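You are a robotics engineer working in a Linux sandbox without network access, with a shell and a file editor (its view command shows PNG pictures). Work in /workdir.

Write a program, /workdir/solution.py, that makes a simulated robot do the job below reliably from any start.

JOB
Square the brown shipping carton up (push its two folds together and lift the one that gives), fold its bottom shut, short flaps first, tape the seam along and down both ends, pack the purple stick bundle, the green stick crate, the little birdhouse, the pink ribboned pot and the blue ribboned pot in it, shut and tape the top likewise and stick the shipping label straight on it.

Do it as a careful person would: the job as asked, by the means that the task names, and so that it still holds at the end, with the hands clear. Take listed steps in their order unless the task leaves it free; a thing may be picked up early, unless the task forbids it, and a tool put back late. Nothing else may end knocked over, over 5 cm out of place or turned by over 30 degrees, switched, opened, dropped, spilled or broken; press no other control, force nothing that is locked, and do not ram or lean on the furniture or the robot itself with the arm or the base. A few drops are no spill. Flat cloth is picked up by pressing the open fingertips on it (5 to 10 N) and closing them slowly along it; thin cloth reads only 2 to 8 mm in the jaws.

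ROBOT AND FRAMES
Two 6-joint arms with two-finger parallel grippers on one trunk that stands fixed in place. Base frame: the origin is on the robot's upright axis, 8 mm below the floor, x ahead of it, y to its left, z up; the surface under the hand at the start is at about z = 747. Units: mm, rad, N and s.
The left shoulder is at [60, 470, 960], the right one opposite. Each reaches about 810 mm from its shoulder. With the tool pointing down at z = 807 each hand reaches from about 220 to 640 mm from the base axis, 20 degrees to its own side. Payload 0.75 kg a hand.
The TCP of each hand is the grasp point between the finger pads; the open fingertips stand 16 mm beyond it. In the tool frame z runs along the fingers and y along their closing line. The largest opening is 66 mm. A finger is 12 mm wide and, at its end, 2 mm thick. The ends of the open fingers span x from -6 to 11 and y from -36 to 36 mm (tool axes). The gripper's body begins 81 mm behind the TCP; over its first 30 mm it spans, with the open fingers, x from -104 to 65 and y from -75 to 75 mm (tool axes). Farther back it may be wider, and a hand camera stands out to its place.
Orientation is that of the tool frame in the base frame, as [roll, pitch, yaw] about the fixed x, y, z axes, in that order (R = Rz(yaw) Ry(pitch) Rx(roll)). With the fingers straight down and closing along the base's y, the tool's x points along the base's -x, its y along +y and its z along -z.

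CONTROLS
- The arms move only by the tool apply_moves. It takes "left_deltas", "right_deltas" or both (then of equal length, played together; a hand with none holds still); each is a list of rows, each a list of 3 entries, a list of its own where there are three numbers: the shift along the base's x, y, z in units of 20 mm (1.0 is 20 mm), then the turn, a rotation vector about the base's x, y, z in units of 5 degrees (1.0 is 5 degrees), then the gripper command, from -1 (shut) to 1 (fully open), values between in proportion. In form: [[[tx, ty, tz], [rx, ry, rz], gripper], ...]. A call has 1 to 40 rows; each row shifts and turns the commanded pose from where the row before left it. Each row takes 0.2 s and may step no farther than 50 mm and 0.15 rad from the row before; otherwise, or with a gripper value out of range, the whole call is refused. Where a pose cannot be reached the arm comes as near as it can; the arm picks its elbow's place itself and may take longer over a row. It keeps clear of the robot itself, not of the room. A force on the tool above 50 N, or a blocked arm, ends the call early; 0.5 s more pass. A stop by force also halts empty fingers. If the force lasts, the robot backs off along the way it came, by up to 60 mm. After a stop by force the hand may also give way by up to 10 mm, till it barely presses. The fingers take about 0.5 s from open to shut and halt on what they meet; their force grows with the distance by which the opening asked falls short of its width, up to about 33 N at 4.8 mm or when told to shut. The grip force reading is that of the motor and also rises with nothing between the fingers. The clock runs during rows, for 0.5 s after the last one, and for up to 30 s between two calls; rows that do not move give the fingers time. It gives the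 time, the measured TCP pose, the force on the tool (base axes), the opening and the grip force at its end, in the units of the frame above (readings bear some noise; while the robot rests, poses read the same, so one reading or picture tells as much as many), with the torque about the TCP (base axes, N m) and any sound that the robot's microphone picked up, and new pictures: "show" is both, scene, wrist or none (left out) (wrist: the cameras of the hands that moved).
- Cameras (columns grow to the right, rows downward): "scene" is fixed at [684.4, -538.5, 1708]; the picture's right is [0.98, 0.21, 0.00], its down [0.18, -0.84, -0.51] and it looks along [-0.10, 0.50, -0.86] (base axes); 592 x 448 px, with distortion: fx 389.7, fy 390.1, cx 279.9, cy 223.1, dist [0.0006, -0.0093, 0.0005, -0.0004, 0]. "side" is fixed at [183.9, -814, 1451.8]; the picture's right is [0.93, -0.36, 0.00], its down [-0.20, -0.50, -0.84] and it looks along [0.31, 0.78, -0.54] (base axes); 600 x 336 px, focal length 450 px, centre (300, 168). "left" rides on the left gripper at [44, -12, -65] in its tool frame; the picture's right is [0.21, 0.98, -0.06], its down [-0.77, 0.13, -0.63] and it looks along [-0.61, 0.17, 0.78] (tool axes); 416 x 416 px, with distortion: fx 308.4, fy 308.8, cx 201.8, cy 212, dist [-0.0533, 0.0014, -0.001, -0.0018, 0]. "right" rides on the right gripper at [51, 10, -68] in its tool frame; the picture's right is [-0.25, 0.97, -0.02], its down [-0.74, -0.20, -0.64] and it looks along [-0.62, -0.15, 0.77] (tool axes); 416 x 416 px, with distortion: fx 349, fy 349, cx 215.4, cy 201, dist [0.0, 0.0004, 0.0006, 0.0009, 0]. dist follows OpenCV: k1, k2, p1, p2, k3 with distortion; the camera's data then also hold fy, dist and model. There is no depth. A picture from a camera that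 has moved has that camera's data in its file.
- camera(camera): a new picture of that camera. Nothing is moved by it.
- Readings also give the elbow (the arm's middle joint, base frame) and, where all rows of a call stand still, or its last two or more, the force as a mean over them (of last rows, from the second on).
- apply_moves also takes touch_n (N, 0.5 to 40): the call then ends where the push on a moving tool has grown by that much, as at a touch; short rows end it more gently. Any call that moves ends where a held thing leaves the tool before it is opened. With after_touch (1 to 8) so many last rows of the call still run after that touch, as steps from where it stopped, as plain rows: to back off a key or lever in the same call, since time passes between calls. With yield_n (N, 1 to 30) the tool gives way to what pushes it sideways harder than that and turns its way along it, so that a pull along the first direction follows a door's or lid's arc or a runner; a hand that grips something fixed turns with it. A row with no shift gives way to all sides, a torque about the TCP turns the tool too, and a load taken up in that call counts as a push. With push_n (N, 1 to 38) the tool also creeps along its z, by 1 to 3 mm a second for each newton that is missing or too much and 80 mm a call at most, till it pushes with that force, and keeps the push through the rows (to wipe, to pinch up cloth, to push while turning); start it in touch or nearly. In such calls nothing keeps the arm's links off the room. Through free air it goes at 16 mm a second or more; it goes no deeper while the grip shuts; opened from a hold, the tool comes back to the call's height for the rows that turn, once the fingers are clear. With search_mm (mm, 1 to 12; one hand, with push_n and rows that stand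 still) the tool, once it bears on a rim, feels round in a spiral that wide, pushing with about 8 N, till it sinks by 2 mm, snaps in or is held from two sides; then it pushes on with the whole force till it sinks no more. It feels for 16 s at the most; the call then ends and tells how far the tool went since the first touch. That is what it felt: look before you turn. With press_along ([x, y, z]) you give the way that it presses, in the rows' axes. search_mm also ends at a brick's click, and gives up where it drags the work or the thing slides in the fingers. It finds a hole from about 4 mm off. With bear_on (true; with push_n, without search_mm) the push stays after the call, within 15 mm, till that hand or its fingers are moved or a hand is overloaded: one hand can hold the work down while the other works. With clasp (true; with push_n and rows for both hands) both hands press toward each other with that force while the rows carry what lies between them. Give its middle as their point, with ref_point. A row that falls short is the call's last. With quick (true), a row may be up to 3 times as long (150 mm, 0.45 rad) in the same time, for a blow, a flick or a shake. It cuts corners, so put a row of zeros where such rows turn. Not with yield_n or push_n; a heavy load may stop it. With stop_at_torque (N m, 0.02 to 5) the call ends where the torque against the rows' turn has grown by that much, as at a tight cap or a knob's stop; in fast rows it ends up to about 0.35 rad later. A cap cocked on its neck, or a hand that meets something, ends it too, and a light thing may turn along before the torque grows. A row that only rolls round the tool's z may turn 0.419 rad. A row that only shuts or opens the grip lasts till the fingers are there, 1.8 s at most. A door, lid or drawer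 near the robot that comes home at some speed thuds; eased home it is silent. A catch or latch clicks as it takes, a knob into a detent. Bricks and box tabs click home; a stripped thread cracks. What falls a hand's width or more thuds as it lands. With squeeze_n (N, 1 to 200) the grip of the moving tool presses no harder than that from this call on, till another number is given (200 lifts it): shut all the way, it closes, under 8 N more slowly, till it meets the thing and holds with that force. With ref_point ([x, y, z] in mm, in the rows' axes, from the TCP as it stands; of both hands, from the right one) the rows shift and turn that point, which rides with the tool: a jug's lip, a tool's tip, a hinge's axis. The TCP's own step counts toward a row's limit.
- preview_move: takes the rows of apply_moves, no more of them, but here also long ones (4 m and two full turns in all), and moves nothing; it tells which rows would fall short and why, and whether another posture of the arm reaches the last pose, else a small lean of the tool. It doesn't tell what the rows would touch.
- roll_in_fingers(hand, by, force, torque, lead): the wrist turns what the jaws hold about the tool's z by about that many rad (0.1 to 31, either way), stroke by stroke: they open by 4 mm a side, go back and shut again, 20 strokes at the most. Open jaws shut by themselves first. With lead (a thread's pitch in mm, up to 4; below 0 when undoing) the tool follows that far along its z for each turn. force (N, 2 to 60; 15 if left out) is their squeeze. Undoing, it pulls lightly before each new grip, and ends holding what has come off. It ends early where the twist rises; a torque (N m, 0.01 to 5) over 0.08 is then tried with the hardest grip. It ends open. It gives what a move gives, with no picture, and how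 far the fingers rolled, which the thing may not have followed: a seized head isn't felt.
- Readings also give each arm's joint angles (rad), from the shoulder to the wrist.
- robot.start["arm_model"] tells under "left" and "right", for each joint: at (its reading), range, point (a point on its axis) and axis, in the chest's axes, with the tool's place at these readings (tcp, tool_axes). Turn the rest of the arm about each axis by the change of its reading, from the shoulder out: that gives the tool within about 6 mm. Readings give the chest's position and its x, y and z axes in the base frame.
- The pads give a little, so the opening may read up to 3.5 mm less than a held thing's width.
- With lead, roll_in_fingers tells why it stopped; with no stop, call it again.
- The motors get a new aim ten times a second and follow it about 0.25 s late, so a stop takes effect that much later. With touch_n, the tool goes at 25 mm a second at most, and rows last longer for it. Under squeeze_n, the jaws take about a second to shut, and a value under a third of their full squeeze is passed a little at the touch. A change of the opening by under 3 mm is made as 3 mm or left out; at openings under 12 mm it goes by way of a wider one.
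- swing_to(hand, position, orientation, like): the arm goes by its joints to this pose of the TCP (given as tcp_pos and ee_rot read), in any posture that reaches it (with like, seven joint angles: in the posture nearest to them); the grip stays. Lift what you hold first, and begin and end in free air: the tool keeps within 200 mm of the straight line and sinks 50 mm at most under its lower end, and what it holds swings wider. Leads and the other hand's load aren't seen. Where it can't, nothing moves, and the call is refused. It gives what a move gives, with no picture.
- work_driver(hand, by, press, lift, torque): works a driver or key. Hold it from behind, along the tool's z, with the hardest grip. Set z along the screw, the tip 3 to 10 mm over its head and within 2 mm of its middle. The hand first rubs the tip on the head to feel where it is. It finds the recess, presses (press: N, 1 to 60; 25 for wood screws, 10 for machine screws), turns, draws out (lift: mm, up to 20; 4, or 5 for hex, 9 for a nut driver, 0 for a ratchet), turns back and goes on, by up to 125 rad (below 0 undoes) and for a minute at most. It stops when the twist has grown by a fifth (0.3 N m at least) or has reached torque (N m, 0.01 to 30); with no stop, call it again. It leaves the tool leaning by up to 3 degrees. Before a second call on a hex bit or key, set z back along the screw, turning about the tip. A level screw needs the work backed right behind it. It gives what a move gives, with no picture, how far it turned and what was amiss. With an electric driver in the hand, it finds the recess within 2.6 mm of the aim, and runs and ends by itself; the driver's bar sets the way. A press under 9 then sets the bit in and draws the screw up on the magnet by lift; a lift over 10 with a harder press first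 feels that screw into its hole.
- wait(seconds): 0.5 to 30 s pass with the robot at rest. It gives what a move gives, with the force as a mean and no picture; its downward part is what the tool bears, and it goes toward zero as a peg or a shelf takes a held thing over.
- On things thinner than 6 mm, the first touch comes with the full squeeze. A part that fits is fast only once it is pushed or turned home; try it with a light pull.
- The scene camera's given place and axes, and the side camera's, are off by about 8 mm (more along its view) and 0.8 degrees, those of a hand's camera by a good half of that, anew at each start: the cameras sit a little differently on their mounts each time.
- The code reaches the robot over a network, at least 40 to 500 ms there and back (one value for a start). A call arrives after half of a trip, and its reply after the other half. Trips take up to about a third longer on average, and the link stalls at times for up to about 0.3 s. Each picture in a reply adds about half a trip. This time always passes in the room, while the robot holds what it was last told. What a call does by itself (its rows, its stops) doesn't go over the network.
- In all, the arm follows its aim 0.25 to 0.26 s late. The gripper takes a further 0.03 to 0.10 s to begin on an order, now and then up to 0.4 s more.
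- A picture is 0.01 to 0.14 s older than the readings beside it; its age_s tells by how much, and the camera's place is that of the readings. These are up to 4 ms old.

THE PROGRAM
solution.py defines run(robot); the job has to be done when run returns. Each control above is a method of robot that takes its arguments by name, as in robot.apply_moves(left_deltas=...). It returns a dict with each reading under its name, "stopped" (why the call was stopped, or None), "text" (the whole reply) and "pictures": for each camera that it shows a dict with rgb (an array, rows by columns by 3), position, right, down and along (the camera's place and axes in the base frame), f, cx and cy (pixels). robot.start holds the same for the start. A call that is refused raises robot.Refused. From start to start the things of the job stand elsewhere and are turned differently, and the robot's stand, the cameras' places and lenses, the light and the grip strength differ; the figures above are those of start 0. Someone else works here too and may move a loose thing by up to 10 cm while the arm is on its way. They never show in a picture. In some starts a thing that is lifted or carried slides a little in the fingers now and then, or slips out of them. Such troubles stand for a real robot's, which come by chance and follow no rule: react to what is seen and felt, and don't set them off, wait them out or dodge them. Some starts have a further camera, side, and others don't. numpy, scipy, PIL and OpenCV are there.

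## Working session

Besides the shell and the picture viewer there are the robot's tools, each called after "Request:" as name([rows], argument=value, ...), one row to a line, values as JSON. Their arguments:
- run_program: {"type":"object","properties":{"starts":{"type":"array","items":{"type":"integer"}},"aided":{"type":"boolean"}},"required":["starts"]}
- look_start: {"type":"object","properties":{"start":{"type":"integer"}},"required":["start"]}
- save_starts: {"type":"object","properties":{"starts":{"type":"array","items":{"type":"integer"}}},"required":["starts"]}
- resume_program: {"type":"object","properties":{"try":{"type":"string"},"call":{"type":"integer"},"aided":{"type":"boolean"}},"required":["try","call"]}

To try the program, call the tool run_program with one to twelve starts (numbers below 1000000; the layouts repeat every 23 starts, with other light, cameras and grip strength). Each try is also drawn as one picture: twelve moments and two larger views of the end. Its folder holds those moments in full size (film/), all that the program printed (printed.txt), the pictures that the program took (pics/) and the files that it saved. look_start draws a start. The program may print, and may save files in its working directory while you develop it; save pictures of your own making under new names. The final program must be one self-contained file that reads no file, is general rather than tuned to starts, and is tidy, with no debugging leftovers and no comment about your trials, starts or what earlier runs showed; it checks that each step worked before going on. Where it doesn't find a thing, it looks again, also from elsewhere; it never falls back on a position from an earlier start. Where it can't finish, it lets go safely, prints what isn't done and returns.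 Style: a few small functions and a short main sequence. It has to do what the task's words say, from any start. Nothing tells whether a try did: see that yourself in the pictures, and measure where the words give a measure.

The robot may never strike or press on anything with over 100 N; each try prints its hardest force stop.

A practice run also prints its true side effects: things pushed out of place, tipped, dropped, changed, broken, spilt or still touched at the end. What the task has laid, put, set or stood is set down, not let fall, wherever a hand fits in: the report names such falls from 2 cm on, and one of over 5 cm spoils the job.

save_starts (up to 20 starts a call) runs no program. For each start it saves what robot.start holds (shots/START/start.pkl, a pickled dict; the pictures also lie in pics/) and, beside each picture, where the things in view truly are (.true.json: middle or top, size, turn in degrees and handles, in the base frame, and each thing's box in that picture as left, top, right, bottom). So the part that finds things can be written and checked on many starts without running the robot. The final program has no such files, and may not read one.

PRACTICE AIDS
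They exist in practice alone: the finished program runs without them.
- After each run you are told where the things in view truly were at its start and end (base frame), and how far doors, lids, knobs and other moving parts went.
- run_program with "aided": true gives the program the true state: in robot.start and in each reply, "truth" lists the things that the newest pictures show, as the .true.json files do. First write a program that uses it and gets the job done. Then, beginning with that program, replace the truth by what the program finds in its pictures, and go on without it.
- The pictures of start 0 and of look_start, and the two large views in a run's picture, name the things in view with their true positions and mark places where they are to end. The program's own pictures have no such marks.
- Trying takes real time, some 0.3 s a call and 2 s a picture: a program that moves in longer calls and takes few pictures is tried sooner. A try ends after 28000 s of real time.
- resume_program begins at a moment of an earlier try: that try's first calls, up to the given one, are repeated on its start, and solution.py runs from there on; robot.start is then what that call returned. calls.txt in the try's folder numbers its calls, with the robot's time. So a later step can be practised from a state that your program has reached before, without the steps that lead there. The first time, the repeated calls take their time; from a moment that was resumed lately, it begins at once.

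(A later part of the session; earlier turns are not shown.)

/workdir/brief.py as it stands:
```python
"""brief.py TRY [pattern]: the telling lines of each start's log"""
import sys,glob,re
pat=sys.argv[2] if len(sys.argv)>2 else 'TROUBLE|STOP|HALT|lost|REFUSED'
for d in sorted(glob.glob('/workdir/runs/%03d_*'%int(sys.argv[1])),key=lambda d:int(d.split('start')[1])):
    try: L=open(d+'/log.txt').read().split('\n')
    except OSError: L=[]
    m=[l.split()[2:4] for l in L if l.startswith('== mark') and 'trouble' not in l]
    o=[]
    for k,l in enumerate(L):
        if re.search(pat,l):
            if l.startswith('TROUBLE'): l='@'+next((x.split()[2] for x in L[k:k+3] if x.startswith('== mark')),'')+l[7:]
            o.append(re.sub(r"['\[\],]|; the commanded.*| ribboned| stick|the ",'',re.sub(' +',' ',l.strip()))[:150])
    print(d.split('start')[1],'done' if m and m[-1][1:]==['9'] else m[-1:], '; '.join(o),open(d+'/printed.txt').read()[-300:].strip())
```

Request:
run_program(starts=[58,59,60,61,62,63,64,65,66,67,68,69], aided=true)

```text
start 58: the program ran to its end; ended at 2391 s after 1181 calls; force stops 0; side effects: pc label is still touched; picture: runs/115_start58/film.png
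truly, at the start (base frame, mm): brown shipping carton middle [411.0, -45.0, 736.0], turned -89.0 degrees; purple stick bundle middle [348.0, 142.0, 747.0], turned -1.0 degrees; brown shipping carton inside top [366.0, -46.0, 823.0], turned -89.0 degrees; green stick crate middle [478.0, 143.0, 751.0], turned 172.0 degrees; little birdhouse middle [693.0, 225.0, 766.0], turned 152.0 degrees; pink ribboned pot middle [613.0, 132.0, 765.0], turned 163.0 degrees; blue ribboned pot middle [479.0, 243.0, 765.0], turned -62.0 degrees; shipping label middle [658.0, -422.0, 810.0], turned -87.0 degrees; brown shipping carton left bottom flap middle [320.0, -11.0, 743.0], turned to 0.0 degrees (shut 90.0, open 0.0); brown shipping carton front bottom flap middle [317.0, -46.0, 736.0], turned to 0.0 degrees (shut 90.0, open 0.0); brown shipping carton back bottom flap middle [318.0, -216.0, 746.0], turned to 0.0 degrees (shut 90.0, open 0.0); brown shipping carton left wall middle [410.0, -10.0, 743.0], turned to 2.0 degrees (shut 90.0, open 0.0); brown shipping carton back wall middle [412.0, -215.0, 746.0], turned to 178.0 degrees (shut 90.0, open 0.0); brown shipping carton left top flap middle [500.0, -10.0, 743.0], turned to 0.0 degrees (shut 90.0, open 0.0); brown shipping carton front top flap middle [505.0, -45.0, 736.0], turned to 0.0 degrees (shut 90.0, open 0.0); brown shipping carton back top flap middle [506.0, -215.0, 746.0], turned to 0.0 degrees (shut 90.0, open 0.0)
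truly, at the end (base frame, mm): brown shipping carton middle [439.0, 27.0, 787.0], turned -38.0 degrees; purple stick bundle middle [460.0, -50.0, 754.0], turned -9.0 degrees; brown shipping carton inside top [386.0, -41.0, 742.0], turned -38.0 degrees; green stick crate middle [349.0, -15.0, 758.0], turned -70.0 degrees; little birdhouse middle [426.0, -119.0, 773.0], turned 112.0 degrees; pink ribboned pot middle [371.0, -76.0, 769.0], turned 96.0 degrees; blue ribboned pot middle [404.0, 7.0, 771.0], turned -10.0 degrees; shipping label middle [649.0, -415.0, 849.0], turned -76.0 degrees; label feeder middle [687.0, -420.0, 772.0], turned -86.0 degrees; red tape gun middle [425.0, -463.0, 764.0], turned 42.0 degrees; teal satin reel middle [408.0, -674.0, 743.0], turned -93.0 degrees; stick tray middle [597.0, -787.0, 747.0], turned -93.0 degrees; orange satin reel middle [409.0, -752.0, 743.0], turned -93.0 degrees; carton leaflet middle [818.0, -70.0, 867.0], turned -92.0 degrees; brown shipping carton back wall middle [333.0, -110.0, 787.0], turned to 90.7 degrees (shut 90.0, open 0.0); brown shipping carton back top flap middle [360.0, -76.0, 838.0], turned to 90.2 degrees (shut 90.0, open 0.0)
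truly, parts that move: brown shipping carton left bottom flap turns from 90 (shut) to 0 (open) degrees: 0 at the start, -0.6 to 96.1 on the way, 89.7 at the end; brown shipping carton front bottom flap turns from 90 (shut) to 0 (open) degrees: 0 at the start, 0 to 90.3 on the way, 90 at the end; brown shipping carton back bottom flap turns from 90 (shut) to 0 (open) degrees: 0 at the start, -3.8 to 90.3 on the way, 90 at the end; brown shipping carton left wall turns from 90 (shut) to 0 (open) degrees: 2 at the start, 2 to 90.4 on the way, 89.3 at the end; brown shipping carton back wall turns from 90 (shut) to 0 (open) degrees: 178 at the start, 89.6 to 178 on the way, 90.7 at the end; brown shipping carton left top flap turns from 90 (shut) to 0 (open) degrees: 0 at the start, -76.2 to 95.8 on the way, 90 at the end; brown shipping carton front top flap turns from 90 (shut) to 0 (open) degrees: 0 at the start, -82.3 to 90.3 on the way, 90.3 at the end; brown shipping carton back top flap turns from 90 (shut) to 0 (open) degrees: 0 at the start, -81 to 90.3 on the way, 90.2 at the end

start 59: the program ran to its end; ended at 2108 s after 997 calls; force stops 0; side effects: none; picture: runs/115_start59/film.png
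truly, at the start (base frame, mm): brown shipping carton middle [444.0, 91.0, 750.0], turned -79.0 degrees; purple stick bundle middle [652.0, 373.0, 760.0], turned 122.0 degrees; brown shipping carton inside top [400.0, 83.0, 837.0], turned -79.0 degrees; green stick crate middle [414.0, 322.0, 764.0], turned -8.0 degrees; little birdhouse middle [365.0, 420.0, 779.0], turned -122.0 degrees; pink ribboned pot middle [509.0, 397.0, 779.0], turned 141.0 degrees; blue ribboned pot middle [548.0, 270.0, 779.0], turned -89.0 degrees; shipping label middle [711.0, -287.0, 824.0], turned -47.0 degrees; brown shipping carton back bottom flap middle [384.0, -93.0, 760.0], turned to 0.0 degrees (shut 90.0, open 0.0); brown shipping carton right bottom flap middle [394.0, -127.0, 753.0], turned to -0.0 degrees (shut 90.0, open 0.0); brown shipping carton front bottom flap middle [352.0, 74.0, 750.0], turned to 0.0 degrees (shut 90.0, open 0.0); brown shipping carton back wall middle [476.0, -75.0, 760.0], turned to 178.0 degrees (shut 90.0, open 0.0); brown shipping carton left bottom flap middle [349.0, 109.0, 757.0], turned to 0.0 degrees (shut 90.0, open 0.0); brown shipping carton right wall middle [483.0, -110.0, 753.0], turned to 2.0 degrees (shut 90.0, open 0.0); brown shipping carton left wall middle [438.0, 126.0, 757.0], turned to 2.0 degrees (shut 90.0, open 0.0); brown shipping carton back top flap middle [568.0, -58.0, 760.0], turned to 0.0 degrees (shut 90.0, open 0.0)
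truly, at the end (base frame, mm): brown shipping carton middle [446.0, 14.0, 801.0], turned -39.0 degrees; brown shipping carton inside top [391.0, -54.0, 756.0], turned -39.0 degrees; green stick crate middle [452.0, -71.0, 772.0], turned -9.0 degrees; little birdhouse middle [330.0, 9.0, 787.0], turned 140.0 degrees; pink ribboned pot middle [425.0, -123.0, 786.0], turned 59.0 degrees; blue ribboned pot middle [320.0, -58.0, 786.0], turned -58.0 degrees; shipping label middle [361.0, -86.0, 853.0], turned 50.0 degrees; teal satin reel middle [490.0, -507.0, 756.0], turned -84.0 degrees; red tape gun middle [451.0, -274.0, 777.0], turned 2.0 degrees; orange satin reel middle [503.0, -585.0, 756.0], turned -84.0 degrees; brown shipping carton back wall middle [337.0, -122.0, 801.0], turned to 90.4 degrees (shut 90.0, open 0.0); brown shipping carton back top flap middle [364.0, -88.0, 851.0], turned to 90.1 degrees (shut 90.0, open 0.0); brown shipping carton right top flap middle [452.0, -104.0, 848.0], turned to 89.8 degrees (shut 90.0, open 0.0)
truly, parts that move: brown shipping carton back bottom flap turns from 90 (shut) to 0 (open) degrees: 0 at the start, -3.9 to 90.3 on the way, 90 at the end; brown shipping carton right bottom flap turns from 90 (shut) to 0 (open) degrees: -0 at the start, -0 to 98.4 on the way, 89.7 at the end; brown shipping carton front bottom flap turns from 90 (shut) to 0 (open) degrees: 0 at the start, 0 to 90.3 on the way, 90 at the end; brown shipping carton back wall turns from 90 (shut) to 0 (open) degrees: 178 at the start, 90.3 to 178 on the way, 90.4 at the end; brown shipping carton left bottom flap turns from 90 (shut) to 0 (open) degrees: 0 at the start, 0 to 96.5 on the way, 89.7 at the end; brown shipping carton right wall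 turns from 90 (shut) to 0 (open) degrees: 2 at the start, 2 to 89.7 on the way, 89.6 at the end; brown shipping carton left wall turns from 90 (shut) to 0 (open) degrees: 2 at the start, 2 to 89.7 on the way, 89.6 at the end; brown shipping carton back top flap turns from 90 (shut) to 0 (open) degrees: 0 at the start, -83.2 to 90.3 on the way, 90.1 at the end

start 60: the program ran to its end; ended at 2754 s after 1219 calls; force stops 0; side effects: none; picture: runs/115_start60/film.png
truly, at the start (base frame, mm): brown shipping carton middle [386.0, 37.0, 732.0], turned -91.0 degrees; purple stick bundle middle [316.0, 257.0, 742.0], turned -125.0 degrees; brown shipping carton inside top [341.0, 38.0, 819.0], turned -91.0 degrees; green stick crate middle [396.0, 263.0, 746.0], turned -105.0 degrees; little birdhouse middle [528.0, 343.0, 761.0], turned 27.0 degrees; pink ribboned pot middle [372.0, 377.0, 761.0], turned 89.0 degrees; blue ribboned pot middle [613.0, 141.0, 761.0], turned -29.0 degrees; shipping label middle [611.0, -391.0, 806.0], turned -98.0 degrees; brown shipping carton back wall middle [382.0, -132.0, 742.0], turned to 178.0 degrees (shut 90.0, open 0.0); brown shipping carton back bottom flap middle [288.0, -130.0, 742.0], turned to 0.0 degrees (shut 90.0, open 0.0); brown shipping carton back top flap middle [475.0, -135.0, 742.0], turned to 0.0 degrees (shut 90.0, open 0.0); brown shipping carton front bottom flap middle [292.0, 40.0, 732.0], turned to 0.0 degrees (shut 90.0, open 0.0); brown shipping carton left wall middle [387.0, 72.0, 739.0], turned to 2.0 degrees (shut 90.0, open 0.0); brown shipping carton left bottom flap middle [297.0, 75.0, 739.0], turned to 0.0 degrees (shut 90.0, open 0.0); brown shipping carton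 front top flap middle [479.0, 35.0, 732.0], turned to 0.0 degrees (shut 90.0, open 0.0); brown shipping carton left top flap middle [476.0, 70.0, 739.0], turned to 0.0 degrees (shut 90.0, open 0.0)
truly, at the end (base frame, mm): brown shipping carton middle [456.0, 16.0, 783.0], turned -35.0 degrees; purple stick bundle middle [369.0, -24.0, 749.0], turned 144.0 degrees; brown shipping carton inside top [407.0, -55.0, 738.0], turned -35.0 degrees; green stick crate middle [461.0, -64.0, 753.0], turned -5.0 degrees; little birdhouse middle [341.0, -64.0, 768.0], turned 55.0 degrees; pink ribboned pot middle [415.0, -1.0, 767.0], turned 143.0 degrees; blue ribboned pot middle [445.0, -124.0, 768.0], turned -110.0 degrees; shipping label middle [605.0, -392.0, 805.0], turned -99.0 degrees; red tape gun middle [386.0, -356.0, 759.0], turned -5.0 degrees; teal satin reel middle [299.0, -553.0, 738.0], turned -82.0 degrees; orange satin reel middle [349.0, -615.0, 738.0], turned -96.0 degrees; brown shipping carton back top flap middle [381.0, -91.0, 833.0], turned to 90.2 degrees (shut 90.0, open 0.0); brown shipping carton back wall middle [357.0, -127.0, 783.0], turned to 89.9 degrees (shut 90.0, open 0.0); ribbon post middle [333.0, -719.0, 784.0], turned -96.0 degrees
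truly, parts that move: brown shipping carton back wall turns from 90 (shut) to 0 (open) degrees: 178 at the start, 89.8 to 178 on the way, 89.9 at the end; brown shipping carton back bottom flap turns from 90 (shut) to 0 (open) degrees: 0 at the start, -4.2 to 90.3 on the way, 90 at the end; brown shipping carton back top flap turns from 90 (shut) to 0 (open) degrees: 0 at the start, -78.7 to 90.3 on the way, 90.2 at the end; brown shipping carton front bottom flap turns from 90 (shut) to 0 (open) degrees: 0 at the start, 0 to 90.3 on the way, 90 at the end; brown shipping carton left wall turns from 90 (shut) to 0 (open) degrees: 2 at the start, 2 to 90.2 on the way, 90.1 at the end; brown shipping carton left bottom flap turns from 90 (shut) to 0 (open) degrees: 0 at the start, -0.3 to 96.9 on the way, 89.7 at the end; brown shipping carton front top flap turns from 90 (shut) to 0 (open) degrees: 0 at the start, -80.2 to 90.3 on the way, 90.3 at the end; brown shipping carton left top flap turns from 90 (shut) to 0 (open) degrees: 0 at the start, -75.1 to 92.2 on the way, 90 at the end

start 61: the program ran to its end; ended at 1892 s after 697 calls; force stops 0; side effects: none; picture: runs/115_start61/film.png
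truly, at the start (base frame, mm): brown shipping carton middle [430.0, 166.0, 739.0], turned -83.0 degrees; purple stick bundle middle [391.0, 466.0, 749.0], turned -142.0 degrees; brown shipping carton inside top [385.0, 161.0, 825.0], turned -83.0 degrees; green stick crate middle [623.0, 100.0, 753.0], turned -50.0 degrees; little birdhouse middle [326.0, 334.0, 768.0], turned 167.0 degrees; pink ribboned pot middle [628.0, 271.0, 767.0], turned -175.0 degrees; blue ribboned pot middle [523.0, 345.0, 767.0], turned 66.0 degrees; shipping label middle [676.0, -223.0, 812.0], turned -83.0 degrees; brown shipping carton back bottom flap middle [356.0, -13.0, 749.0], turned to 0.0 degrees (shut 90.0, open 0.0); brown shipping carton back wall middle [449.0, -2.0, 749.0], turned to 178.0 degrees (shut 90.0, open 0.0); brown shipping carton back top flap middle [542.0, 9.0, 749.0], turned to 0.0 degrees (shut 90.0, open 0.0); brown shipping carton front bottom flap middle [336.0, 156.0, 739.0], turned to 0.0 degrees (shut 90.0, open 0.0); red tape gun middle [449.0, -238.0, 766.0], turned 2.0 degrees; brown shipping carton left bottom flap middle [336.0, 191.0, 746.0], turned to 0.0 degrees (shut 90.0, open 0.0); brown shipping carton left wall middle [426.0, 201.0, 746.0], turned to 2.0 degrees (shut 90.0, open 0.0); brown shipping carton front top flap middle [523.0, 177.0, 739.0], turned to 0.0 degrees (shut 90.0, open 0.0)
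truly, at the end (base frame, mm): brown shipping carton middle [353.0, -110.0, 873.0], turned -40.0 degrees; purple stick bundle middle [391.0, 466.0, 749.0], turned -142.0 degrees; brown shipping carton inside top [409.0, -44.0, 918.0], turned -40.0 degrees; green stick crate middle [623.0, 100.0, 753.0], turned -50.0 degrees; little birdhouse middle [326.0, 334.0, 768.0], turned 167.0 degrees; pink ribboned pot middle [628.0, 271.0, 767.0], turned -175.0 degrees; blue ribboned pot middle [523.0, 345.0, 767.0], turned 66.0 degrees; shipping label middle [676.0, -223.0, 812.0], turned -83.0 degrees; teal satin reel middle [446.0, -472.0, 745.0], turned -117.0 degrees; brown shipping carton front bottom flap middle [381.0, -77.0, 924.0], turned to 89.7 degrees (shut 90.0, open 0.0); orange satin reel middle [517.0, -542.0, 745.0], turned -124.0 degrees; red tape gun middle [505.0, -286.0, 766.0], turned -12.0 degrees; brown shipping carton right wall middle [501.0, -121.0, 873.0], turned to 91.4 degrees (shut 90.0, open 0.0); ribbon post middle [510.0, -630.0, 791.0], turned -83.0 degrees; brown shipping carton front top flap middle [354.0, -109.0, 780.0], turned to 1.5 degrees (shut 90.0, open 0.0); brown shipping carton left wall middle [314.0, 36.0, 873.0], turned to 91.4 degrees (shut 90.0, open 0.0)
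truly, parts that move: brown shipping carton back bottom flap turns from 90 (shut) to 0 (open) degrees: 0 at the start, -4.6 to 90.3 on the way, 90.1 at the end; brown shipping carton back wall turns from 90 (shut) to 0 (open) degrees: 178 at the start, 88.2 to 178 on the way, 88.6 at the end; brown shipping carton back top flap turns from 90 (shut) to 0 (open) degrees: 0 at the start, -1.6 to 0.6 on the way, -1.4 at the end; brown shipping carton front bottom flap turns from 90 (shut) to 0 (open) degrees: 0 at the start, 0 to 90.3 on the way, 89.7 at the end; brown shipping carton left bottom flap turns from 90 (shut) to 0 (open) degrees: 0 at the start, -0.1 to 95.2 on the way, 89.8 at the end; brown shipping carton left wall turns from 90 (shut) to 0 (open) degrees: 2 at the start, 2 to 91.8 on the way, 91.4 at the end; brown shipping carton front top flap turns from 90 (shut) to 0 (open) degrees: 0 at the start, 0 to 2.8 on the way, 1.5 at the end; brown shipping carton left top flap turns from 90 (shut) to 0 (open) degrees: 0 at the start, 0 to 0 on the way, 0 at the end

start 62: the program ran to its end; ended at 2482 s after 1159 calls; force stops 0; side effects: none; picture: runs/115_start62/film.png
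truly, at the start (base frame, mm): brown shipping carton middle [384.0, 20.0, 739.0], turned -96.0 degrees; purple stick bundle middle [402.0, 236.0, 749.0], turned 18.0 degrees; brown shipping carton inside top [339.0, 25.0, 826.0], turned -96.0 degrees; green stick crate middle [511.0, 323.0, 753.0], turned 30.0 degrees; little birdhouse middle [654.0, 341.0, 768.0], turned 2.0 degrees; pink ribboned pot middle [608.0, 270.0, 768.0], turned 102.0 degrees; blue ribboned pot middle [604.0, 122.0, 768.0], turned -81.0 degrees; shipping label middle [721.0, -366.0, 812.0], turned -83.0 degrees; brown shipping carton back wall middle [365.0, -149.0, 749.0], turned to 178.0 degrees (shut 90.0, open 0.0); brown shipping carton back bottom flap middle [272.0, -138.0, 749.0], turned to 0.0 degrees (shut 90.0, open 0.0); brown shipping carton right wall middle [361.0, -184.0, 742.0], turned to 2.0 degrees (shut 90.0, open 0.0); brown shipping carton right bottom flap middle [272.0, -174.0, 742.0], turned to -0.0 degrees (shut 90.0, open 0.0); brown shipping carton back top flap middle [458.0, -159.0, 749.0], turned to 0.0 degrees (shut 90.0, open 0.0); brown shipping carton front bottom flap middle [290.0, 30.0, 739.0], turned to 0.0 degrees (shut 90.0, open 0.0); brown shipping carton left wall middle [388.0, 55.0, 746.0], turned to 2.0 degrees (shut 90.0, open 0.0); brown shipping carton left bottom flap middle [298.0, 65.0, 746.0], turned to 0.0 degrees (shut 90.0, open 0.0)
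truly, at the end (base frame, mm): brown shipping carton middle [442.0, 18.0, 789.0], turned -41.0 degrees; purple stick bundle middle [403.0, -23.0, 756.0], turned -177.0 degrees; brown shipping carton inside top [386.0, -48.0, 745.0], turned -41.0 degrees; green stick crate middle [440.0, -91.0, 760.0], turned -43.0 degrees; little birdhouse middle [311.0, 4.0, 775.0], turned 137.0 degrees; pink ribboned pot middle [380.0, 22.0, 775.0], turned -130.0 degrees; blue ribboned pot middle [358.0, -84.0, 771.0], turned -160.0 degrees; shipping label middle [354.0, -75.0, 842.0], turned 49.0 degrees; red tape gun middle [423.0, -357.0, 766.0], turned 11.0 degrees; teal satin reel middle [394.0, -588.0, 745.0], turned -94.0 degrees; orange satin reel middle [394.0, -666.0, 745.0], turned -94.0 degrees; brown shipping carton back top flap middle [358.0, -81.0, 840.0], turned to 90.1 degrees (shut 90.0, open 0.0); brown shipping carton back wall middle [330.0, -114.0, 790.0], turned to 90.2 degrees (shut 90.0, open 0.0)
truly, parts that move: brown shipping carton back wall turns from 90 (shut) to 0 (open) degrees: 178 at the start, 89.2 to 178 on the way, 90.2 at the end; brown shipping carton back bottom flap turns from 90 (shut) to 0 (open) degrees: 0 at the start, -4 to 90.3 on the way, 90 at the end; brown shipping carton right wall turns from 90 (shut) to 0 (open) degrees: 2 at the start, 2 to 90.8 on the way, 89.8 at the end; brown shipping carton right bottom flap turns from 90 (shut) to 0 (open) degrees: -0 at the start, -0 to 96.5 on the way, 89.7 at the end; brown shipping carton back top flap turns from 90 (shut) to 0 (open) degrees: 0 at the start, -81.6 to 90.3 on the way, 90.1 at the end; brown shipping carton front bottom flap turns from 90 (shut) to 0 (open) degrees: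 0 at the start, 0 to 90.3 on the way, 90 at the end; brown shipping carton left wall turns from 90 (shut) to 0 (open) degrees: 2 at the start, 2 to 90.8 on the way, 89.8 at the end; brown shipping carton left bottom flap turns from 90 (shut) to 0 (open) degrees: 0 at the start, -0.7 to 97.5 on the way, 89.7 at the end

start 63: the program ran to its end; ended at 1306 s after 707 calls; force stops 0; side effects: none; picture: runs/115_start63/film.png
truly, at the start (base frame, mm): brown shipping carton middle [445.0, 88.0, 736.0], turned -83.0 degrees; purple stick bundle middle [526.0, 286.0, 747.0], turned 154.0 degrees; brown shipping carton inside top [400.0, 82.0, 823.0], turned -83.0 degrees; green stick crate middle [582.0, 342.0, 751.0], turned 142.0 degrees; little birdhouse middle [645.0, 234.0, 766.0], turned 29.0 degrees; pink ribboned pot middle [732.0, 263.0, 765.0], turned 120.0 degrees; blue ribboned pot middle [416.0, 310.0, 765.0], turned 159.0 degrees; shipping label middle [658.0, -364.0, 810.0], turned -120.0 degrees; brown shipping carton back bottom flap middle [372.0, -92.0, 746.0], turned to 0.0 degrees (shut 90.0, open 0.0); brown shipping carton front bottom flap middle [351.0, 76.0, 736.0], turned to 0.0 degrees (shut 90.0, open 0.0); brown shipping carton left bottom flap middle [351.0, 112.0, 743.0], turned to 0.0 degrees (shut 90.0, open 0.0); brown shipping carton back wall middle [465.0, -81.0, 746.0], turned to 178.0 degrees (shut 90.0, open 0.0); brown shipping carton left wall middle [440.0, 123.0, 743.0], turned to 2.0 degrees (shut 90.0, open 0.0); brown shipping carton back top flap middle [558.0, -70.0, 746.0], turned to 0.0 degrees (shut 90.0, open 0.0); brown shipping carton front top flap middle [538.0, 99.0, 736.0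], turned to 0.0 degrees (shut 90.0, open 0.0); brown shipping carton left top flap middle [530.0, 134.0, 743.0], turned to 0.0 degrees (shut 90.0, open 0.0)
truly, at the end (base frame, mm): brown shipping carton middle [454.0, 90.0, 736.0], turned -97.0 degrees; purple stick bundle middle [526.0, 286.0, 747.0], turned 154.0 degrees; brown shipping carton inside top [410.0, 95.0, 823.0], turned -97.0 degrees; green stick crate middle [582.0, 342.0, 751.0], turned 142.0 degrees; little birdhouse middle [640.0, 231.0, 766.0], turned 30.0 degrees; pink ribboned pot middle [716.0, 272.0, 765.0], turned 119.0 degrees; blue ribboned pot middle [416.0, 310.0, 765.0], turned 159.0 degrees; shipping label middle [658.0, -364.0, 810.0], turned -120.0 degrees; red tape gun middle [410.0, -337.0, 764.0], turned 0.0 degrees; teal satin reel middle [429.0, -553.0, 743.0], turned -94.0 degrees; orange satin reel middle [429.0, -632.0, 743.0], turned -94.0 degrees
truly, parts that move: brown shipping carton back bottom flap turns from 90 (shut) to 0 (open) degrees: 0 at the start, 0 to 0 on the way, 0 at the end; brown shipping carton front bottom flap turns from 90 (shut) to 0 (open) degrees: 0 at the start, 0 to 0 on the way, 0 at the end; brown shipping carton left bottom flap turns from 90 (shut) to 0 (open) degrees: 0 at the start, 0 to 0 on the way, 0 at the end; brown shipping carton back wall turns from 90 (shut) to 0 (open) degrees: 178 at the start, 178 to 178 on the way, 178 at the end; brown shipping carton left wall turns from 90 (shut) to 0 (open) degrees: 2 at the start, 2 to 2 on the way, 2 at the end; brown shipping carton back top flap turns from 90 (shut) to 0 (open) degrees: 0 at the start, 0 to 0 on the way, 0 at the end; brown shipping carton front top flap turns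 from 90 (shut) to 0 (open) degrees: 0 at the start, 0 to 0 on the way, 0 at the end; brown shipping carton left top flap turns from 90 (shut) to 0 (open) degrees: 0 at the start, 0 to 0.3 on the way, 0.2 at the end

start 64: the program ran to its end; ended at 2281 s after 1071 calls; force stops 0; side effects: none; picture: runs/115_start64/film.png
truly, at the start (base frame, mm): brown shipping carton middle [452.0, 81.0, 737.0], turned -116.0 degrees; purple stick bundle middle [492.0, 294.0, 747.0], turned 3.0 degrees; brown shipping carton inside top [412.0, 100.0, 824.0], turned -116.0 degrees; green stick crate middle [344.0, 274.0, 751.0], turned 174.0 degrees; little birdhouse middle [615.0, 180.0, 766.0], turned -106.0 degrees; pink ribboned pot middle [515.0, 364.0, 766.0], turned 72.0 degrees; blue ribboned pot middle [405.0, 358.0, 766.0], turned 121.0 degrees; shipping label middle [586.0, -337.0, 810.0], turned -110.0 degrees; brown shipping carton back bottom flap middle [294.0, -32.0, 747.0], turned to 0.0 degrees (shut 90.0, open 0.0); brown shipping carton back wall middle [379.0, -72.0, 747.0], turned to 178.0 degrees (shut 90.0, open 0.0); brown shipping carton right bottom flap middle [282.0, -65.0, 740.0], turned to -0.0 degrees (shut 90.0, open 0.0); brown shipping carton front bottom flap middle [368.0, 121.0, 737.0], turned to 0.0 degrees (shut 90.0, open 0.0); brown shipping carton back top flap middle [463.0, -113.0, 747.0], turned to 0.0 degrees (shut 90.0, open 0.0); brown shipping carton left bottom flap middle [386.0, 151.0, 744.0], turned to 0.0 degrees (shut 90.0, open 0.0); brown shipping carton left wall middle [468.0, 112.0, 744.0], turned to 2.0 degrees (shut 90.0, open 0.0); brown shipping carton front top flap middle [537.0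, 40.0, 737.0], turned to 0.0 degrees (shut 90.0, open 0.0)
truly, at the end (base frame, mm): brown shipping carton middle [453.0, 15.0, 788.0], turned -38.0 degrees; purple stick bundle middle [410.0, -93.0, 754.0], turned -68.0 degrees; brown shipping carton inside top [400.0, -53.0, 743.0], turned -38.0 degrees; green stick crate middle [367.0, 4.0, 758.0], turned -82.0 degrees; little birdhouse middle [334.0, -73.0, 773.0], turned 143.0 degrees; pink ribboned pot middle [465.0, -89.0, 773.0], turned 50.0 degrees; blue ribboned pot middle [425.0, -18.0, 769.0], turned 142.0 degrees; shipping label middle [375.0, -81.0, 840.0], turned 50.0 degrees; red tape gun middle [372.0, -333.0, 764.0], turned -50.0 degrees; teal satin reel middle [291.0, -557.0, 743.0], turned -96.0 degrees; orange satin reel middle [287.0, -635.0, 743.0], turned -96.0 degrees; brown shipping carton back top flap middle [374.0, -89.0, 838.0], turned to 90.2 degrees (shut 90.0, open 0.0); brown shipping carton back wall middle [347.0, -123.0, 787.0], turned to 90.7 degrees (shut 90.0, open 0.0)
truly, parts that move: brown shipping carton back bottom flap turns from 90 (shut) to 0 (open) degrees: 0 at the start, -5 to 90.3 on the way, 90 at the end; brown shipping carton back wall turns from 90 (shut) to 0 (open) degrees: 178 at the start, 90.5 to 178 on the way, 90.7 at the end; brown shipping carton right bottom flap turns from 90 (shut) to 0 (open) degrees: -0 at the start, -0.5 to 98.6 on the way, 89.7 at the end; brown shipping carton front bottom flap turns from 90 (shut) to 0 (open) degrees: 0 at the start, 0 to 90.3 on the way, 90 at the end; brown shipping carton back top flap turns from 90 (shut) to 0 (open) degrees: 0 at the start, -82.4 to 90.3 on the way, 90.2 at the end; brown shipping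 carton left bottom flap turns from 90 (shut) to 0 (open) degrees: 0 at the start, -0.1 to 100.5 on the way, 89.7 at the end; brown shipping carton left wall turns from 90 (shut) to 0 (open) degrees: 2 at the start, 2 to 89.5 on the way, 89.3 at the end; brown shipping carton front top flap turns from 90 (shut) to 0 (open) degrees: 0 at the start, -84.9 to 90.3 on the way, 90.2 at the end

start 65: the program ran to its end; ended at 2739 s after 1251 calls; force stops 0; side effects: none; picture: runs/115_start65/film.png
truly, at the start (base frame, mm): brown shipping carton middle [426.0, 81.0, 737.0], turned -95.0 degrees; purple stick bundle middle [285.0, 307.0, 747.0], turned -72.0 degrees; brown shipping carton inside top [381.0, 85.0, 824.0], turned -95.0 degrees; green stick crate middle [371.0, 316.0, 751.0], turned -141.0 degrees; little birdhouse middle [620.0, -34.0, 766.0], turned -118.0 degrees; pink ribboned pot middle [599.0, 199.0, 766.0], turned 133.0 degrees; blue ribboned pot middle [535.0, 296.0, 766.0], turned -168.0 degrees; shipping label middle [673.0, -326.0, 811.0], turned -99.0 degrees; teal satin reel middle [398.0, -612.0, 743.0], turned -121.0 degrees; orange satin reel middle [442.0, -655.0, 743.0], turned -88.0 degrees; ribbon post middle [440.0, -760.0, 789.0], turned -88.0 degrees; brown shipping carton left bottom flap middle [339.0, 124.0, 744.0], turned to 0.0 degrees (shut 90.0, open 0.0); brown shipping carton left wall middle [428.0, 116.0, 744.0], turned to 2.0 degrees (shut 90.0, open 0.0); brown shipping carton front bottom flap middle [332.0, 89.0, 737.0], turned to 0.0 degrees (shut 90.0, open 0.0); stick tray middle [633.0, -674.0, 747.0], turned -88.0 degrees; brown shipping carton left top flap middle [518.0,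 109.0, 744.0], turned to 0.0 degrees (shut 90.0, open 0.0)
truly, at the end (base frame, mm): brown shipping carton middle [446.0, 24.0, 788.0], turned -38.0 degrees; purple stick bundle middle [339.0, -15.0, 755.0], turned -173.0 degrees; brown shipping carton inside top [393.0, -45.0, 743.0], turned -38.0 degrees; green stick crate middle [420.0, -98.0, 759.0], turned -69.0 degrees; little birdhouse middle [356.0, 36.0, 774.0], turned -83.0 degrees; pink ribboned pot middle [468.0, -56.0, 773.0], turned 119.0 degrees; blue ribboned pot middle [352.0, -77.0, 771.0], turned 59.0 degrees; shipping label middle [365.0, -70.0, 840.0], turned 51.0 degrees; red tape gun middle [429.0, -340.0, 764.0], turned -1.0 degrees; teal satin reel middle [398.0, -612.0, 743.0], turned -121.0 degrees; orange satin reel middle [442.0, -655.0, 743.0], turned -88.0 degrees; brown shipping carton back top flap middle [363.0, -77.0, 838.0], turned to 90.1 degrees (shut 90.0, open 0.0); brown shipping carton back wall middle [337.0, -111.0, 788.0], turned to 88.9 degrees (shut 90.0, open 0.0); brown shipping carton right top flap middle [454.0, -91.0, 835.0], turned to 89.9 degrees (shut 90.0, open 0.0)
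truly, parts that move: brown shipping carton left bottom flap turns from 90 (shut) to 0 (open) degrees: 0 at the start, -0.6 to 95.9 on the way, 89.7 at the end; brown shipping carton left wall turns from 90 (shut) to 0 (open) degrees: 2 at the start, 2 to 91.5 on the way, 91.1 at the end; brown shipping carton front bottom flap turns from 90 (shut) to 0 (open) degrees: 0 at the start, 0 to 90.3 on the way, 90 at the end; brown shipping carton left top flap turns from 90 (shut) to 0 (open) degrees: 0 at the start, -76.3 to 92.3 on the way, 89.9 at the end; brown shipping carton front top flap turns from 90 (shut) to 0 (open) degrees: 0 at the start, -81.4 to 90.3 on the way, 90.1 at the end; brown shipping carton back wall turns from 90 (shut) to 0 (open) degrees: 178 at the start, 88.5 to 178 on the way, 88.9 at the end; brown shipping carton back bottom flap turns from 90 (shut) to 0 (open) degrees: 0 at the start, -4.6 to 90.3 on the way, 90 at the end; brown shipping carton back top flap turns from 90 (shut) to 0 (open) degrees: 0 at the start, -77.8 to 90.3 on the way, 90.1 at the end

start 66: the program ran to its end; ended at 1764 s after 709 calls; force stops 0; side effects: none; picture: runs/115_start66/film.png
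truly, at the start (base frame, mm): brown shipping carton middle [458.0, 158.0, 749.0], turned -87.0 degrees; purple stick bundle middle [251.0, 405.0, 759.0], turned -99.0 degrees; brown shipping carton inside top [413.0, 156.0, 836.0], turned -87.0 degrees; green stick crate middle [340.0, 338.0, 763.0], turned -150.0 degrees; little birdhouse middle [537.0, 339.0, 778.0], turned 109.0 degrees; pink ribboned pot middle [451.0, 423.0, 778.0], turned -64.0 degrees; blue ribboned pot middle [614.0, 267.0, 778.0], turned 35.0 degrees; shipping label middle [663.0, -253.0, 823.0], turned -84.0 degrees; brown shipping carton back bottom flap middle [373.0, -17.0, 759.0], turned to 0.0 degrees (shut 90.0, open 0.0); brown shipping carton back wall middle [467.0, -12.0, 759.0], turned to 178.0 degrees (shut 90.0, open 0.0); brown shipping carton front bottom flap middle [364.0, 153.0, 749.0], turned to 0.0 degrees (shut 90.0, open 0.0); brown shipping carton left bottom flap middle [366.0, 188.0, 756.0], turned to 0.0 degrees (shut 90.0, open 0.0); brown shipping carton back top flap middle [560.0, -7.0, 759.0], turned to 0.0 degrees (shut 90.0, open 0.0); brown shipping carton left wall middle [456.0, 193.0, 756.0], turned to 2.0 degrees (shut 90.0, open 0.0); red tape gun middle [426.0, -252.0, 776.0], turned 37.0 degrees; brown shipping carton front top flap middle [551.0, 163.0, 749.0], turned to 0.0 degrees (shut 90.0, open 0.0)
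truly, at the end (base frame, mm): brown shipping carton middle [339.0, -102.0, 884.0], turned -42.0 degrees; purple stick bundle middle [251.0, 405.0, 759.0], turned -99.0 degrees; brown shipping carton inside top [397.0, -38.0, 928.0], turned -42.0 degrees; green stick crate middle [340.0, 338.0, 763.0], turned -150.0 degrees; little birdhouse middle [537.0, 339.0, 778.0], turned 109.0 degrees; pink ribboned pot middle [451.0, 423.0, 778.0], turned -64.0 degrees; blue ribboned pot middle [615.0, 267.0, 778.0], turned 35.0 degrees; shipping label middle [663.0, -253.0, 823.0], turned -84.0 degrees; red tape gun middle [432.0, -308.0, 776.0], turned 1.0 degrees; teal satin reel middle [475.0, -478.0, 755.0], turned -84.0 degrees; brown shipping carton front bottom flap middle [368.0, -70.0, 935.0], turned to 89.9 degrees (shut 90.0, open 0.0); orange satin reel middle [489.0, -555.0, 755.0], turned -84.0 degrees; brown shipping carton right bottom flap middle [457.0, -90.0, 931.0], turned to 89.8 degrees (shut 90.0, open 0.0); brown shipping carton right wall middle [489.0, -120.0, 884.0], turned to 88.9 degrees (shut 90.0, open 0.0); brown shipping carton left wall middle [307.0, 43.0, 884.0], turned to 88.9 degrees (shut 90.0, open 0.0); brown shipping carton front top flap middle [339.0, -102.0, 790.0], turned to 0.7 degrees (shut 90.0, open 0.0)
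truly, parts that move: brown shipping carton back bottom flap turns from 90 (shut) to 0 (open) degrees: 0 at the start, -4.4 to 90.3 on the way, 90.1 at the end; brown shipping carton back wall turns from 90 (shut) to 0 (open) degrees: 178 at the start, 89.8 to 178 on the way, 91.1 at the end; brown shipping carton front bottom flap turns from 90 (shut) to 0 (open) degrees: 0 at the start, 0 to 90.3 on the way, 89.9 at the end; brown shipping carton left bottom flap turns from 90 (shut) to 0 (open) degrees: 0 at the start, -0.2 to 95.6 on the way, 89.8 at the end; brown shipping carton back top flap turns from 90 (shut) to 0 (open) degrees: 0 at the start, -2 to 2.1 on the way, -1.2 at the end; brown shipping carton left wall turns from 90 (shut) to 0 (open) degrees: 2 at the start, 2 to 90.2 on the way, 88.9 at the end; brown shipping carton front top flap turns from 90 (shut) to 0 (open) degrees: 0 at the start, 0 to 1.6 on the way, 0.7 at the end; brown shipping carton left top flap turns from 90 (shut) to 0 (open) degrees: 0 at the start, 0 to 0 on the way, 0 at the end

start 67: the program ran to its end; ended at 2449 s after 1274 calls; force stops 0; side effects: none; picture: runs/115_start67/film.png
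truly, at the start (base frame, mm): brown shipping carton middle [481.0, -27.0, 742.0], turned -94.0 degrees; purple stick bundle middle [361.0, 184.0, 752.0], turned 114.0 degrees; brown shipping carton inside top [437.0, -24.0, 829.0], turned -94.0 degrees; green stick crate middle [460.0, 145.0, 756.0], turned -65.0 degrees; little birdhouse middle [517.0, 251.0, 771.0], turned -66.0 degrees; pink ribboned pot middle [659.0, 250.0, 771.0], turned -178.0 degrees; blue ribboned pot middle [637.0, 122.0, 771.0], turned -100.0 degrees; shipping label middle [648.0, -456.0, 815.0], turned -94.0 degrees; brown shipping carton back bottom flap middle [374.0, -189.0, 752.0], turned to 0.0 degrees (shut 90.0, open 0.0); brown shipping carton front bottom flap middle [387.0, -20.0, 742.0], turned to 0.0 degrees (shut 90.0, open 0.0); brown shipping carton left bottom flap middle [394.0, 15.0, 749.0], turned to 0.0 degrees (shut 90.0, open 0.0); brown shipping carton back wall middle [468.0, -196.0, 752.0], turned to 178.0 degrees (shut 90.0, open 0.0); brown shipping carton left wall middle [484.0, 8.0, 749.0], turned to 2.0 degrees (shut 90.0, open 0.0); brown shipping carton back top flap middle [561.0, -204.0, 752.0], turned to 0.0 degrees (shut 90.0, open 0.0); brown shipping carton front top flap middle [575.0, -34.0, 742.0], turned to 0.0 degrees (shut 90.0, open 0.0); brown shipping carton left top flap middle [573.0, 1.0, 749.0], turned to 0.0 degrees (shut 90.0, open 0.0)
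truly, at the end (base frame, mm): brown shipping carton middle [351.0, 129.0, 793.0], turned -23.0 degrees; purple stick bundle middle [377.0, 48.0, 759.0], turned -176.0 degrees; brown shipping carton inside top [317.0, 50.0, 748.0], turned -23.0 degrees; green stick crate middle [260.0, 34.0, 763.0], turned -128.0 degrees; little birdhouse middle [297.0, 100.0, 778.0], turned 50.0 degrees; pink ribboned pot middle [378.0, -20.0, 778.0], turned 122.0 degrees; blue ribboned pot middle [307.0, -1.0, 774.0], turned -146.0 degrees; shipping label middle [648.0, -456.0, 815.0], turned -94.0 degrees; brown shipping carton left top flap middle [247.0, 81.0, 839.0], turned to 89.9 degrees (shut 90.0, open 0.0); brown shipping carton back top flap middle [303.0, 8.0, 843.0], turned to 89.8 degrees (shut 90.0, open 0.0); brown shipping carton back wall middle [286.0, -32.0, 793.0], turned to 91.5 degrees (shut 90.0, open 0.0); brown shipping carton front top flap middle [334.0, 90.0, 843.0], turned to 90.2 degrees (shut 90.0, open 0.0); brown shipping carton left wall middle [207.0, 97.0, 793.0], turned to 88.5 degrees (shut 90.0, open 0.0); brown shipping carton right top flap middle [391.0, 17.0, 839.0], turned to 89.9 degrees (shut 90.0, open 0.0); brown shipping carton left bottom flap middle [247.0, 81.0, 746.0], turned to 89.7 degrees (shut 90.0, open 0.0); brown shipping carton back bottom flap middle [303.0, 8.0, 742.0], turned to 90.0 degrees (shut 90.0, open 0.0)
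truly, parts that move: brown shipping carton back bottom flap turns from 90 (shut) to 0 (open) degrees: 0 at the start, -4.1 to 90.3 on the way, 90 at the end; brown shipping carton front bottom flap turns from 90 (shut) to 0 (open) degrees: 0 at the start, 0 to 90.3 on the way, 90 at the end; brown shipping carton left bottom flap turns from 90 (shut) to 0 (open) degrees: 0 at the start, 0 to 96.4 on the way, 89.7 at the end; brown shipping carton back wall turns from 90 (shut) to 0 (open) degrees: 178 at the start, 90.2 to 178 on the way, 91.5 at the end; brown shipping carton left wall turns from 90 (shut) to 0 (open) degrees: 2 at the start, 2 to 89.8 on the way, 88.5 at the end; brown shipping carton back top flap turns from 90 (shut) to 0 (open) degrees: 0 at the start, -82.3 to 90.3 on the way, 89.8 at the end; brown shipping carton front top flap turns from 90 (shut) to 0 (open) degrees: 0 at the start, -84.3 to 90.3 on the way, 90.2 at the end; brown shipping carton left top flap turns from 90 (shut) to 0 (open) degrees: 0 at the start, -76.2 to 94.7 on the way, 89.9 at the end

start 68: the program ran to its end; ended at 2286 s after 1134 calls; force stops 0; side effects: none; picture: runs/115_start68/film.png
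truly, at the start (base frame, mm): brown shipping carton middle [420.0, 40.0, 742.0], turned -86.0 degrees; purple stick bundle middle [542.0, 223.0, 752.0], turned 154.0 degrees; brown shipping carton inside top [376.0, 37.0, 828.0], turned -86.0 degrees; green stick crate middle [334.0, 312.0, 756.0], turned -3.0 degrees; little birdhouse middle [543.0, 334.0, 771.0], turned 179.0 degrees; pink ribboned pot middle [436.0, 221.0, 770.0], turned 112.0 degrees; blue ribboned pot middle [658.0, 209.0, 770.0], turned 115.0 degrees; shipping label middle [662.0, -297.0, 815.0], turned -119.0 degrees; brown shipping carton back bottom flap middle [340.0, -136.0, 752.0], turned to 0.0 degrees (shut 90.0, open 0.0); brown shipping carton back wall middle [434.0, -129.0, 752.0], turned to 178.0 degrees (shut 90.0, open 0.0); brown shipping carton front bottom flap middle [327.0, 33.0, 742.0], turned to 0.0 degrees (shut 90.0, open 0.0); brown shipping carton left bottom flap middle [328.0, 68.0, 749.0], turned to 0.0 degrees (shut 90.0, open 0.0); brown shipping carton left wall middle [418.0, 75.0, 749.0], turned to 2.0 degrees (shut 90.0, open 0.0); brown shipping carton back top flap middle [527.0, -122.0, 752.0], turned to 0.0 degrees (shut 90.0, open 0.0); brown shipping carton front top flap middle [514.0, 48.0, 742.0], turned to 0.0 degrees (shut 90.0, open 0.0); brown shipping carton left top flap middle [507.0, 82.0, 749.0], turned to 0.0 degrees (shut 90.0, open 0.0)
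truly, at the end (base frame, mm): brown shipping carton middle [447.0, 28.0, 792.0], turned -39.0 degrees; purple stick bundle middle [375.0, -60.0, 759.0], turned 97.0 degrees; brown shipping carton inside top [392.0, -40.0, 748.0], turned -39.0 degrees; green stick crate middle [434.0, -42.0, 763.0], turned 3.0 degrees; little birdhouse middle [381.0, 26.0, 778.0], turned -115.0 degrees; pink ribboned pot middle [435.0, -100.0, 778.0], turned -123.0 degrees; blue ribboned pot middle [324.0, -48.0, 778.0], turned -30.0 degrees; shipping label middle [363.0, -72.0, 845.0], turned 51.0 degrees; red tape gun middle [423.0, -321.0, 769.0], turned 6.0 degrees; teal satin reel middle [357.0, -585.0, 748.0], turned -91.0 degrees; orange satin reel middle [416.0, -646.0, 748.0], turned -92.0 degrees; brown shipping carton back top flap middle [366.0, -75.0, 843.0], turned to 90.2 degrees (shut 90.0, open 0.0); brown shipping carton back wall middle [339.0, -108.0, 792.0], turned to 90.8 degrees (shut 90.0, open 0.0)
truly, parts that move: brown shipping carton back bottom flap turns from 90 (shut) to 0 (open) degrees: 0 at the start, -4 to 90.3 on the way, 90 at the end; brown shipping carton back wall turns from 90 (shut) to 0 (open) degrees: 178 at the start, 90.6 to 178 on the way, 90.8 at the end; brown shipping carton front bottom flap turns from 90 (shut) to 0 (open) degrees: 0 at the start, 0 to 90.3 on the way, 90 at the end; brown shipping carton left bottom flap turns from 90 (shut) to 0 (open) degrees: 0 at the start, 0 to 97.5 on the way, 89.7 at the end; brown shipping carton left wall turns from 90 (shut) to 0 (open) degrees: 2 at the start, 2 to 89.4 on the way, 89.2 at the end; brown shipping carton back top flap turns from 90 (shut) to 0 (open) degrees: 0 at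 the start, -82.4 to 90.3 on the way, 90.2 at the end; brown shipping carton front top flap turns from 90 (shut) to 0 (open) degrees: 0 at the start, -83.8 to 90.3 on the way, 90.2 at the end; brown shipping carton left top flap turns from 90 (shut) to 0 (open) degrees: 0 at the start, -79 to 95.3 on the way, 89.9 at the end

start 69: the program ran to its end; ended at 2197 s after 1075 calls; force stops 0; side effects: none; picture: runs/115_start69/film.png
truly, at the start (base frame, mm): brown shipping carton middle [474.0, 54.0, 749.0], turned -103.0 degrees; purple stick bundle middle [516.0, 292.0, 759.0], turned -144.0 degrees; brown shipping carton inside top [430.0, 64.0, 836.0], turned -103.0 degrees; green stick crate middle [339.0, 274.0, 763.0], turned 88.0 degrees; little birdhouse middle [656.0, 253.0, 778.0], turned 127.0 degrees; pink ribboned pot middle [431.0, 319.0, 778.0], turned -156.0 degrees; blue ribboned pot middle [726.0, 272.0, 778.0], turned 133.0 degrees; shipping label middle [655.0, -393.0, 823.0], turned -79.0 degrees; brown shipping carton back bottom flap middle [344.0, -90.0, 759.0], turned to 0.0 degrees (shut 90.0, open 0.0); brown shipping carton back wall middle [435.0, -112.0, 759.0], turned to 178.0 degrees (shut 90.0, open 0.0); brown shipping carton front bottom flap middle [382.0, 75.0, 749.0], turned to 0.0 degrees (shut 90.0, open 0.0); brown shipping carton left bottom flap middle [394.0, 108.0, 756.0], turned to 0.0 degrees (shut 90.0, open 0.0); brown shipping carton left wall middle [482.0, 88.0, 756.0], turned to 2.0 degrees (shut 90.0, open 0.0); brown shipping carton back top flap middle [527.0, -133.0, 759.0], turned to 0.0 degrees (shut 90.0, open 0.0); brown shipping carton front top flap middle [565.0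, 33.0, 749.0], turned to 0.0 degrees (shut 90.0, open 0.0); brown shipping carton left top flap middle [569.0, 68.0, 756.0], turned to 0.0 degrees (shut 90.0, open 0.0)
truly, at the end (base frame, mm): brown shipping carton middle [450.0, 14.0, 800.0], turned -39.0 degrees; purple stick bundle middle [385.0, -63.0, 767.0], turned -97.0 degrees; brown shipping carton inside top [395.0, -54.0, 755.0], turned -39.0 degrees; green stick crate middle [461.0, -72.0, 771.0], turned 170.0 degrees; little birdhouse middle [337.0, 6.0, 786.0], turned -39.0 degrees; pink ribboned pot middle [326.0, -64.0, 785.0], turned -106.0 degrees; blue ribboned pot middle [431.0, -123.0, 785.0], turned 69.0 degrees; shipping label middle [367.0, -89.0, 853.0], turned 51.0 degrees; red tape gun middle [430.0, -357.0, 776.0], turned 54.0 degrees; teal satin reel middle [421.0, -589.0, 755.0], turned -92.0 degrees; brown shipping carton back wall middle [342.0, -122.0, 800.0], turned to 90.7 degrees (shut 90.0, open 0.0); brown shipping carton back top flap middle [369.0, -89.0, 850.0], turned to 90.1 degrees (shut 90.0, open 0.0); orange satin reel middle [424.0, -667.0, 755.0], turned -92.0 degrees; brown shipping carton right top flap middle [456.0, -104.0, 847.0], turned to 89.8 degrees (shut 90.0, open 0.0)
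truly, parts that move: brown shipping carton back bottom flap turns from 90 (shut) to 0 (open) degrees: 0 at the start, -3.8 to 90.3 on the way, 90 at the end; brown shipping carton back wall turns from 90 (shut) to 0 (open) degrees: 178 at the start, 90.6 to 178 on the way, 90.7 at the end; brown shipping carton front bottom flap turns from 90 (shut) to 0 (open) degrees: 0 at the start, 0 to 90.3 on the way, 90 at the end; brown shipping carton left bottom flap turns from 90 (shut) to 0 (open) degrees: 0 at the start, 0 to 98.7 on the way, 89.7 at the end; brown shipping carton left wall turns from 90 (shut) to 0 (open) degrees: 2 at the start, 2 to 89.4 on the way, 89.3 at the end; brown shipping carton back top flap turns from 90 (shut) to 0 (open) degrees: 0 at the start, -81.4 to 90.3 on the way, 90.1 at the end; brown shipping carton front top flap turns from 90 (shut) to 0 (open) degrees: 0 at the start, -81.4 to 90.3 on the way, 90.1 at the end; brown shipping carton left top flap turns from 90 (shut) to 0 (open) degrees: 0 at the start, -77 to 99.2 on the way, 89.8 at the end
```

```bash
cd /workdir && python3 brief.py 115 'TROUBLE|HALT|lost' | cut -c1-200
```

```text
58 [['1004', '7']] @1033 right arm does not take posture that it needs stick_label68 lay_label47 travel169 flip_wrist162 swing94; @1098 fingers did not shut on label as they should stick_label68 lay_l
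59 done  
60 [['1000', '7']] @1031 fingers did not shut on label as they should stick_label68 lay_label46 peel_label30 pick_up108 expect23; @1087 fingers did not shut on label as they should stick_label68 lay_l
61 [['282', '3']] @384 tape gun finds no room on table seal11 tape_seam95 put_back63; @477 tape gun finds no room on table seal11 tape_seam95 put_back63; @569 tape gun finds no room on table seal11 ta
62 done  
63 [['207', '1']] @334 flat carton does not slide square_up77 slide_flat123; @470 flat carton does not slide square_up77 slide_flat123; @583 flat carton does not slide square_up77 slide_flat123; @698 
64 done  
65 done @592 purple bundle is not where it was pack88 stow62 pick_up105 close_in90 expect23; @1149 fingers did not shut on label as they should stick_label68 lay_label46 peel_label30 pick_up108 expect
66 [['292', '3']] @411 tape gun finds no room on table seal11 tape_seam95 put_back63; @500 tape gun finds no room on table seal11 tape_seam95 put_back63; @593 tape gun finds no room on table seal11 ta
67 [['887', '6']] lost at -4 -5 98; @995 tape gun slipped from fingers run_tape77 take_gun31 hoist130 go69 move56 play37 lose46; @1043 no tape comes off roll run_tape80 lay_tape57 expect_tape46 expect
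68 done @791 left arm cannot reach 388. -78. 977. pack88 stow71 go69 move55 leg270 
69 done  
```

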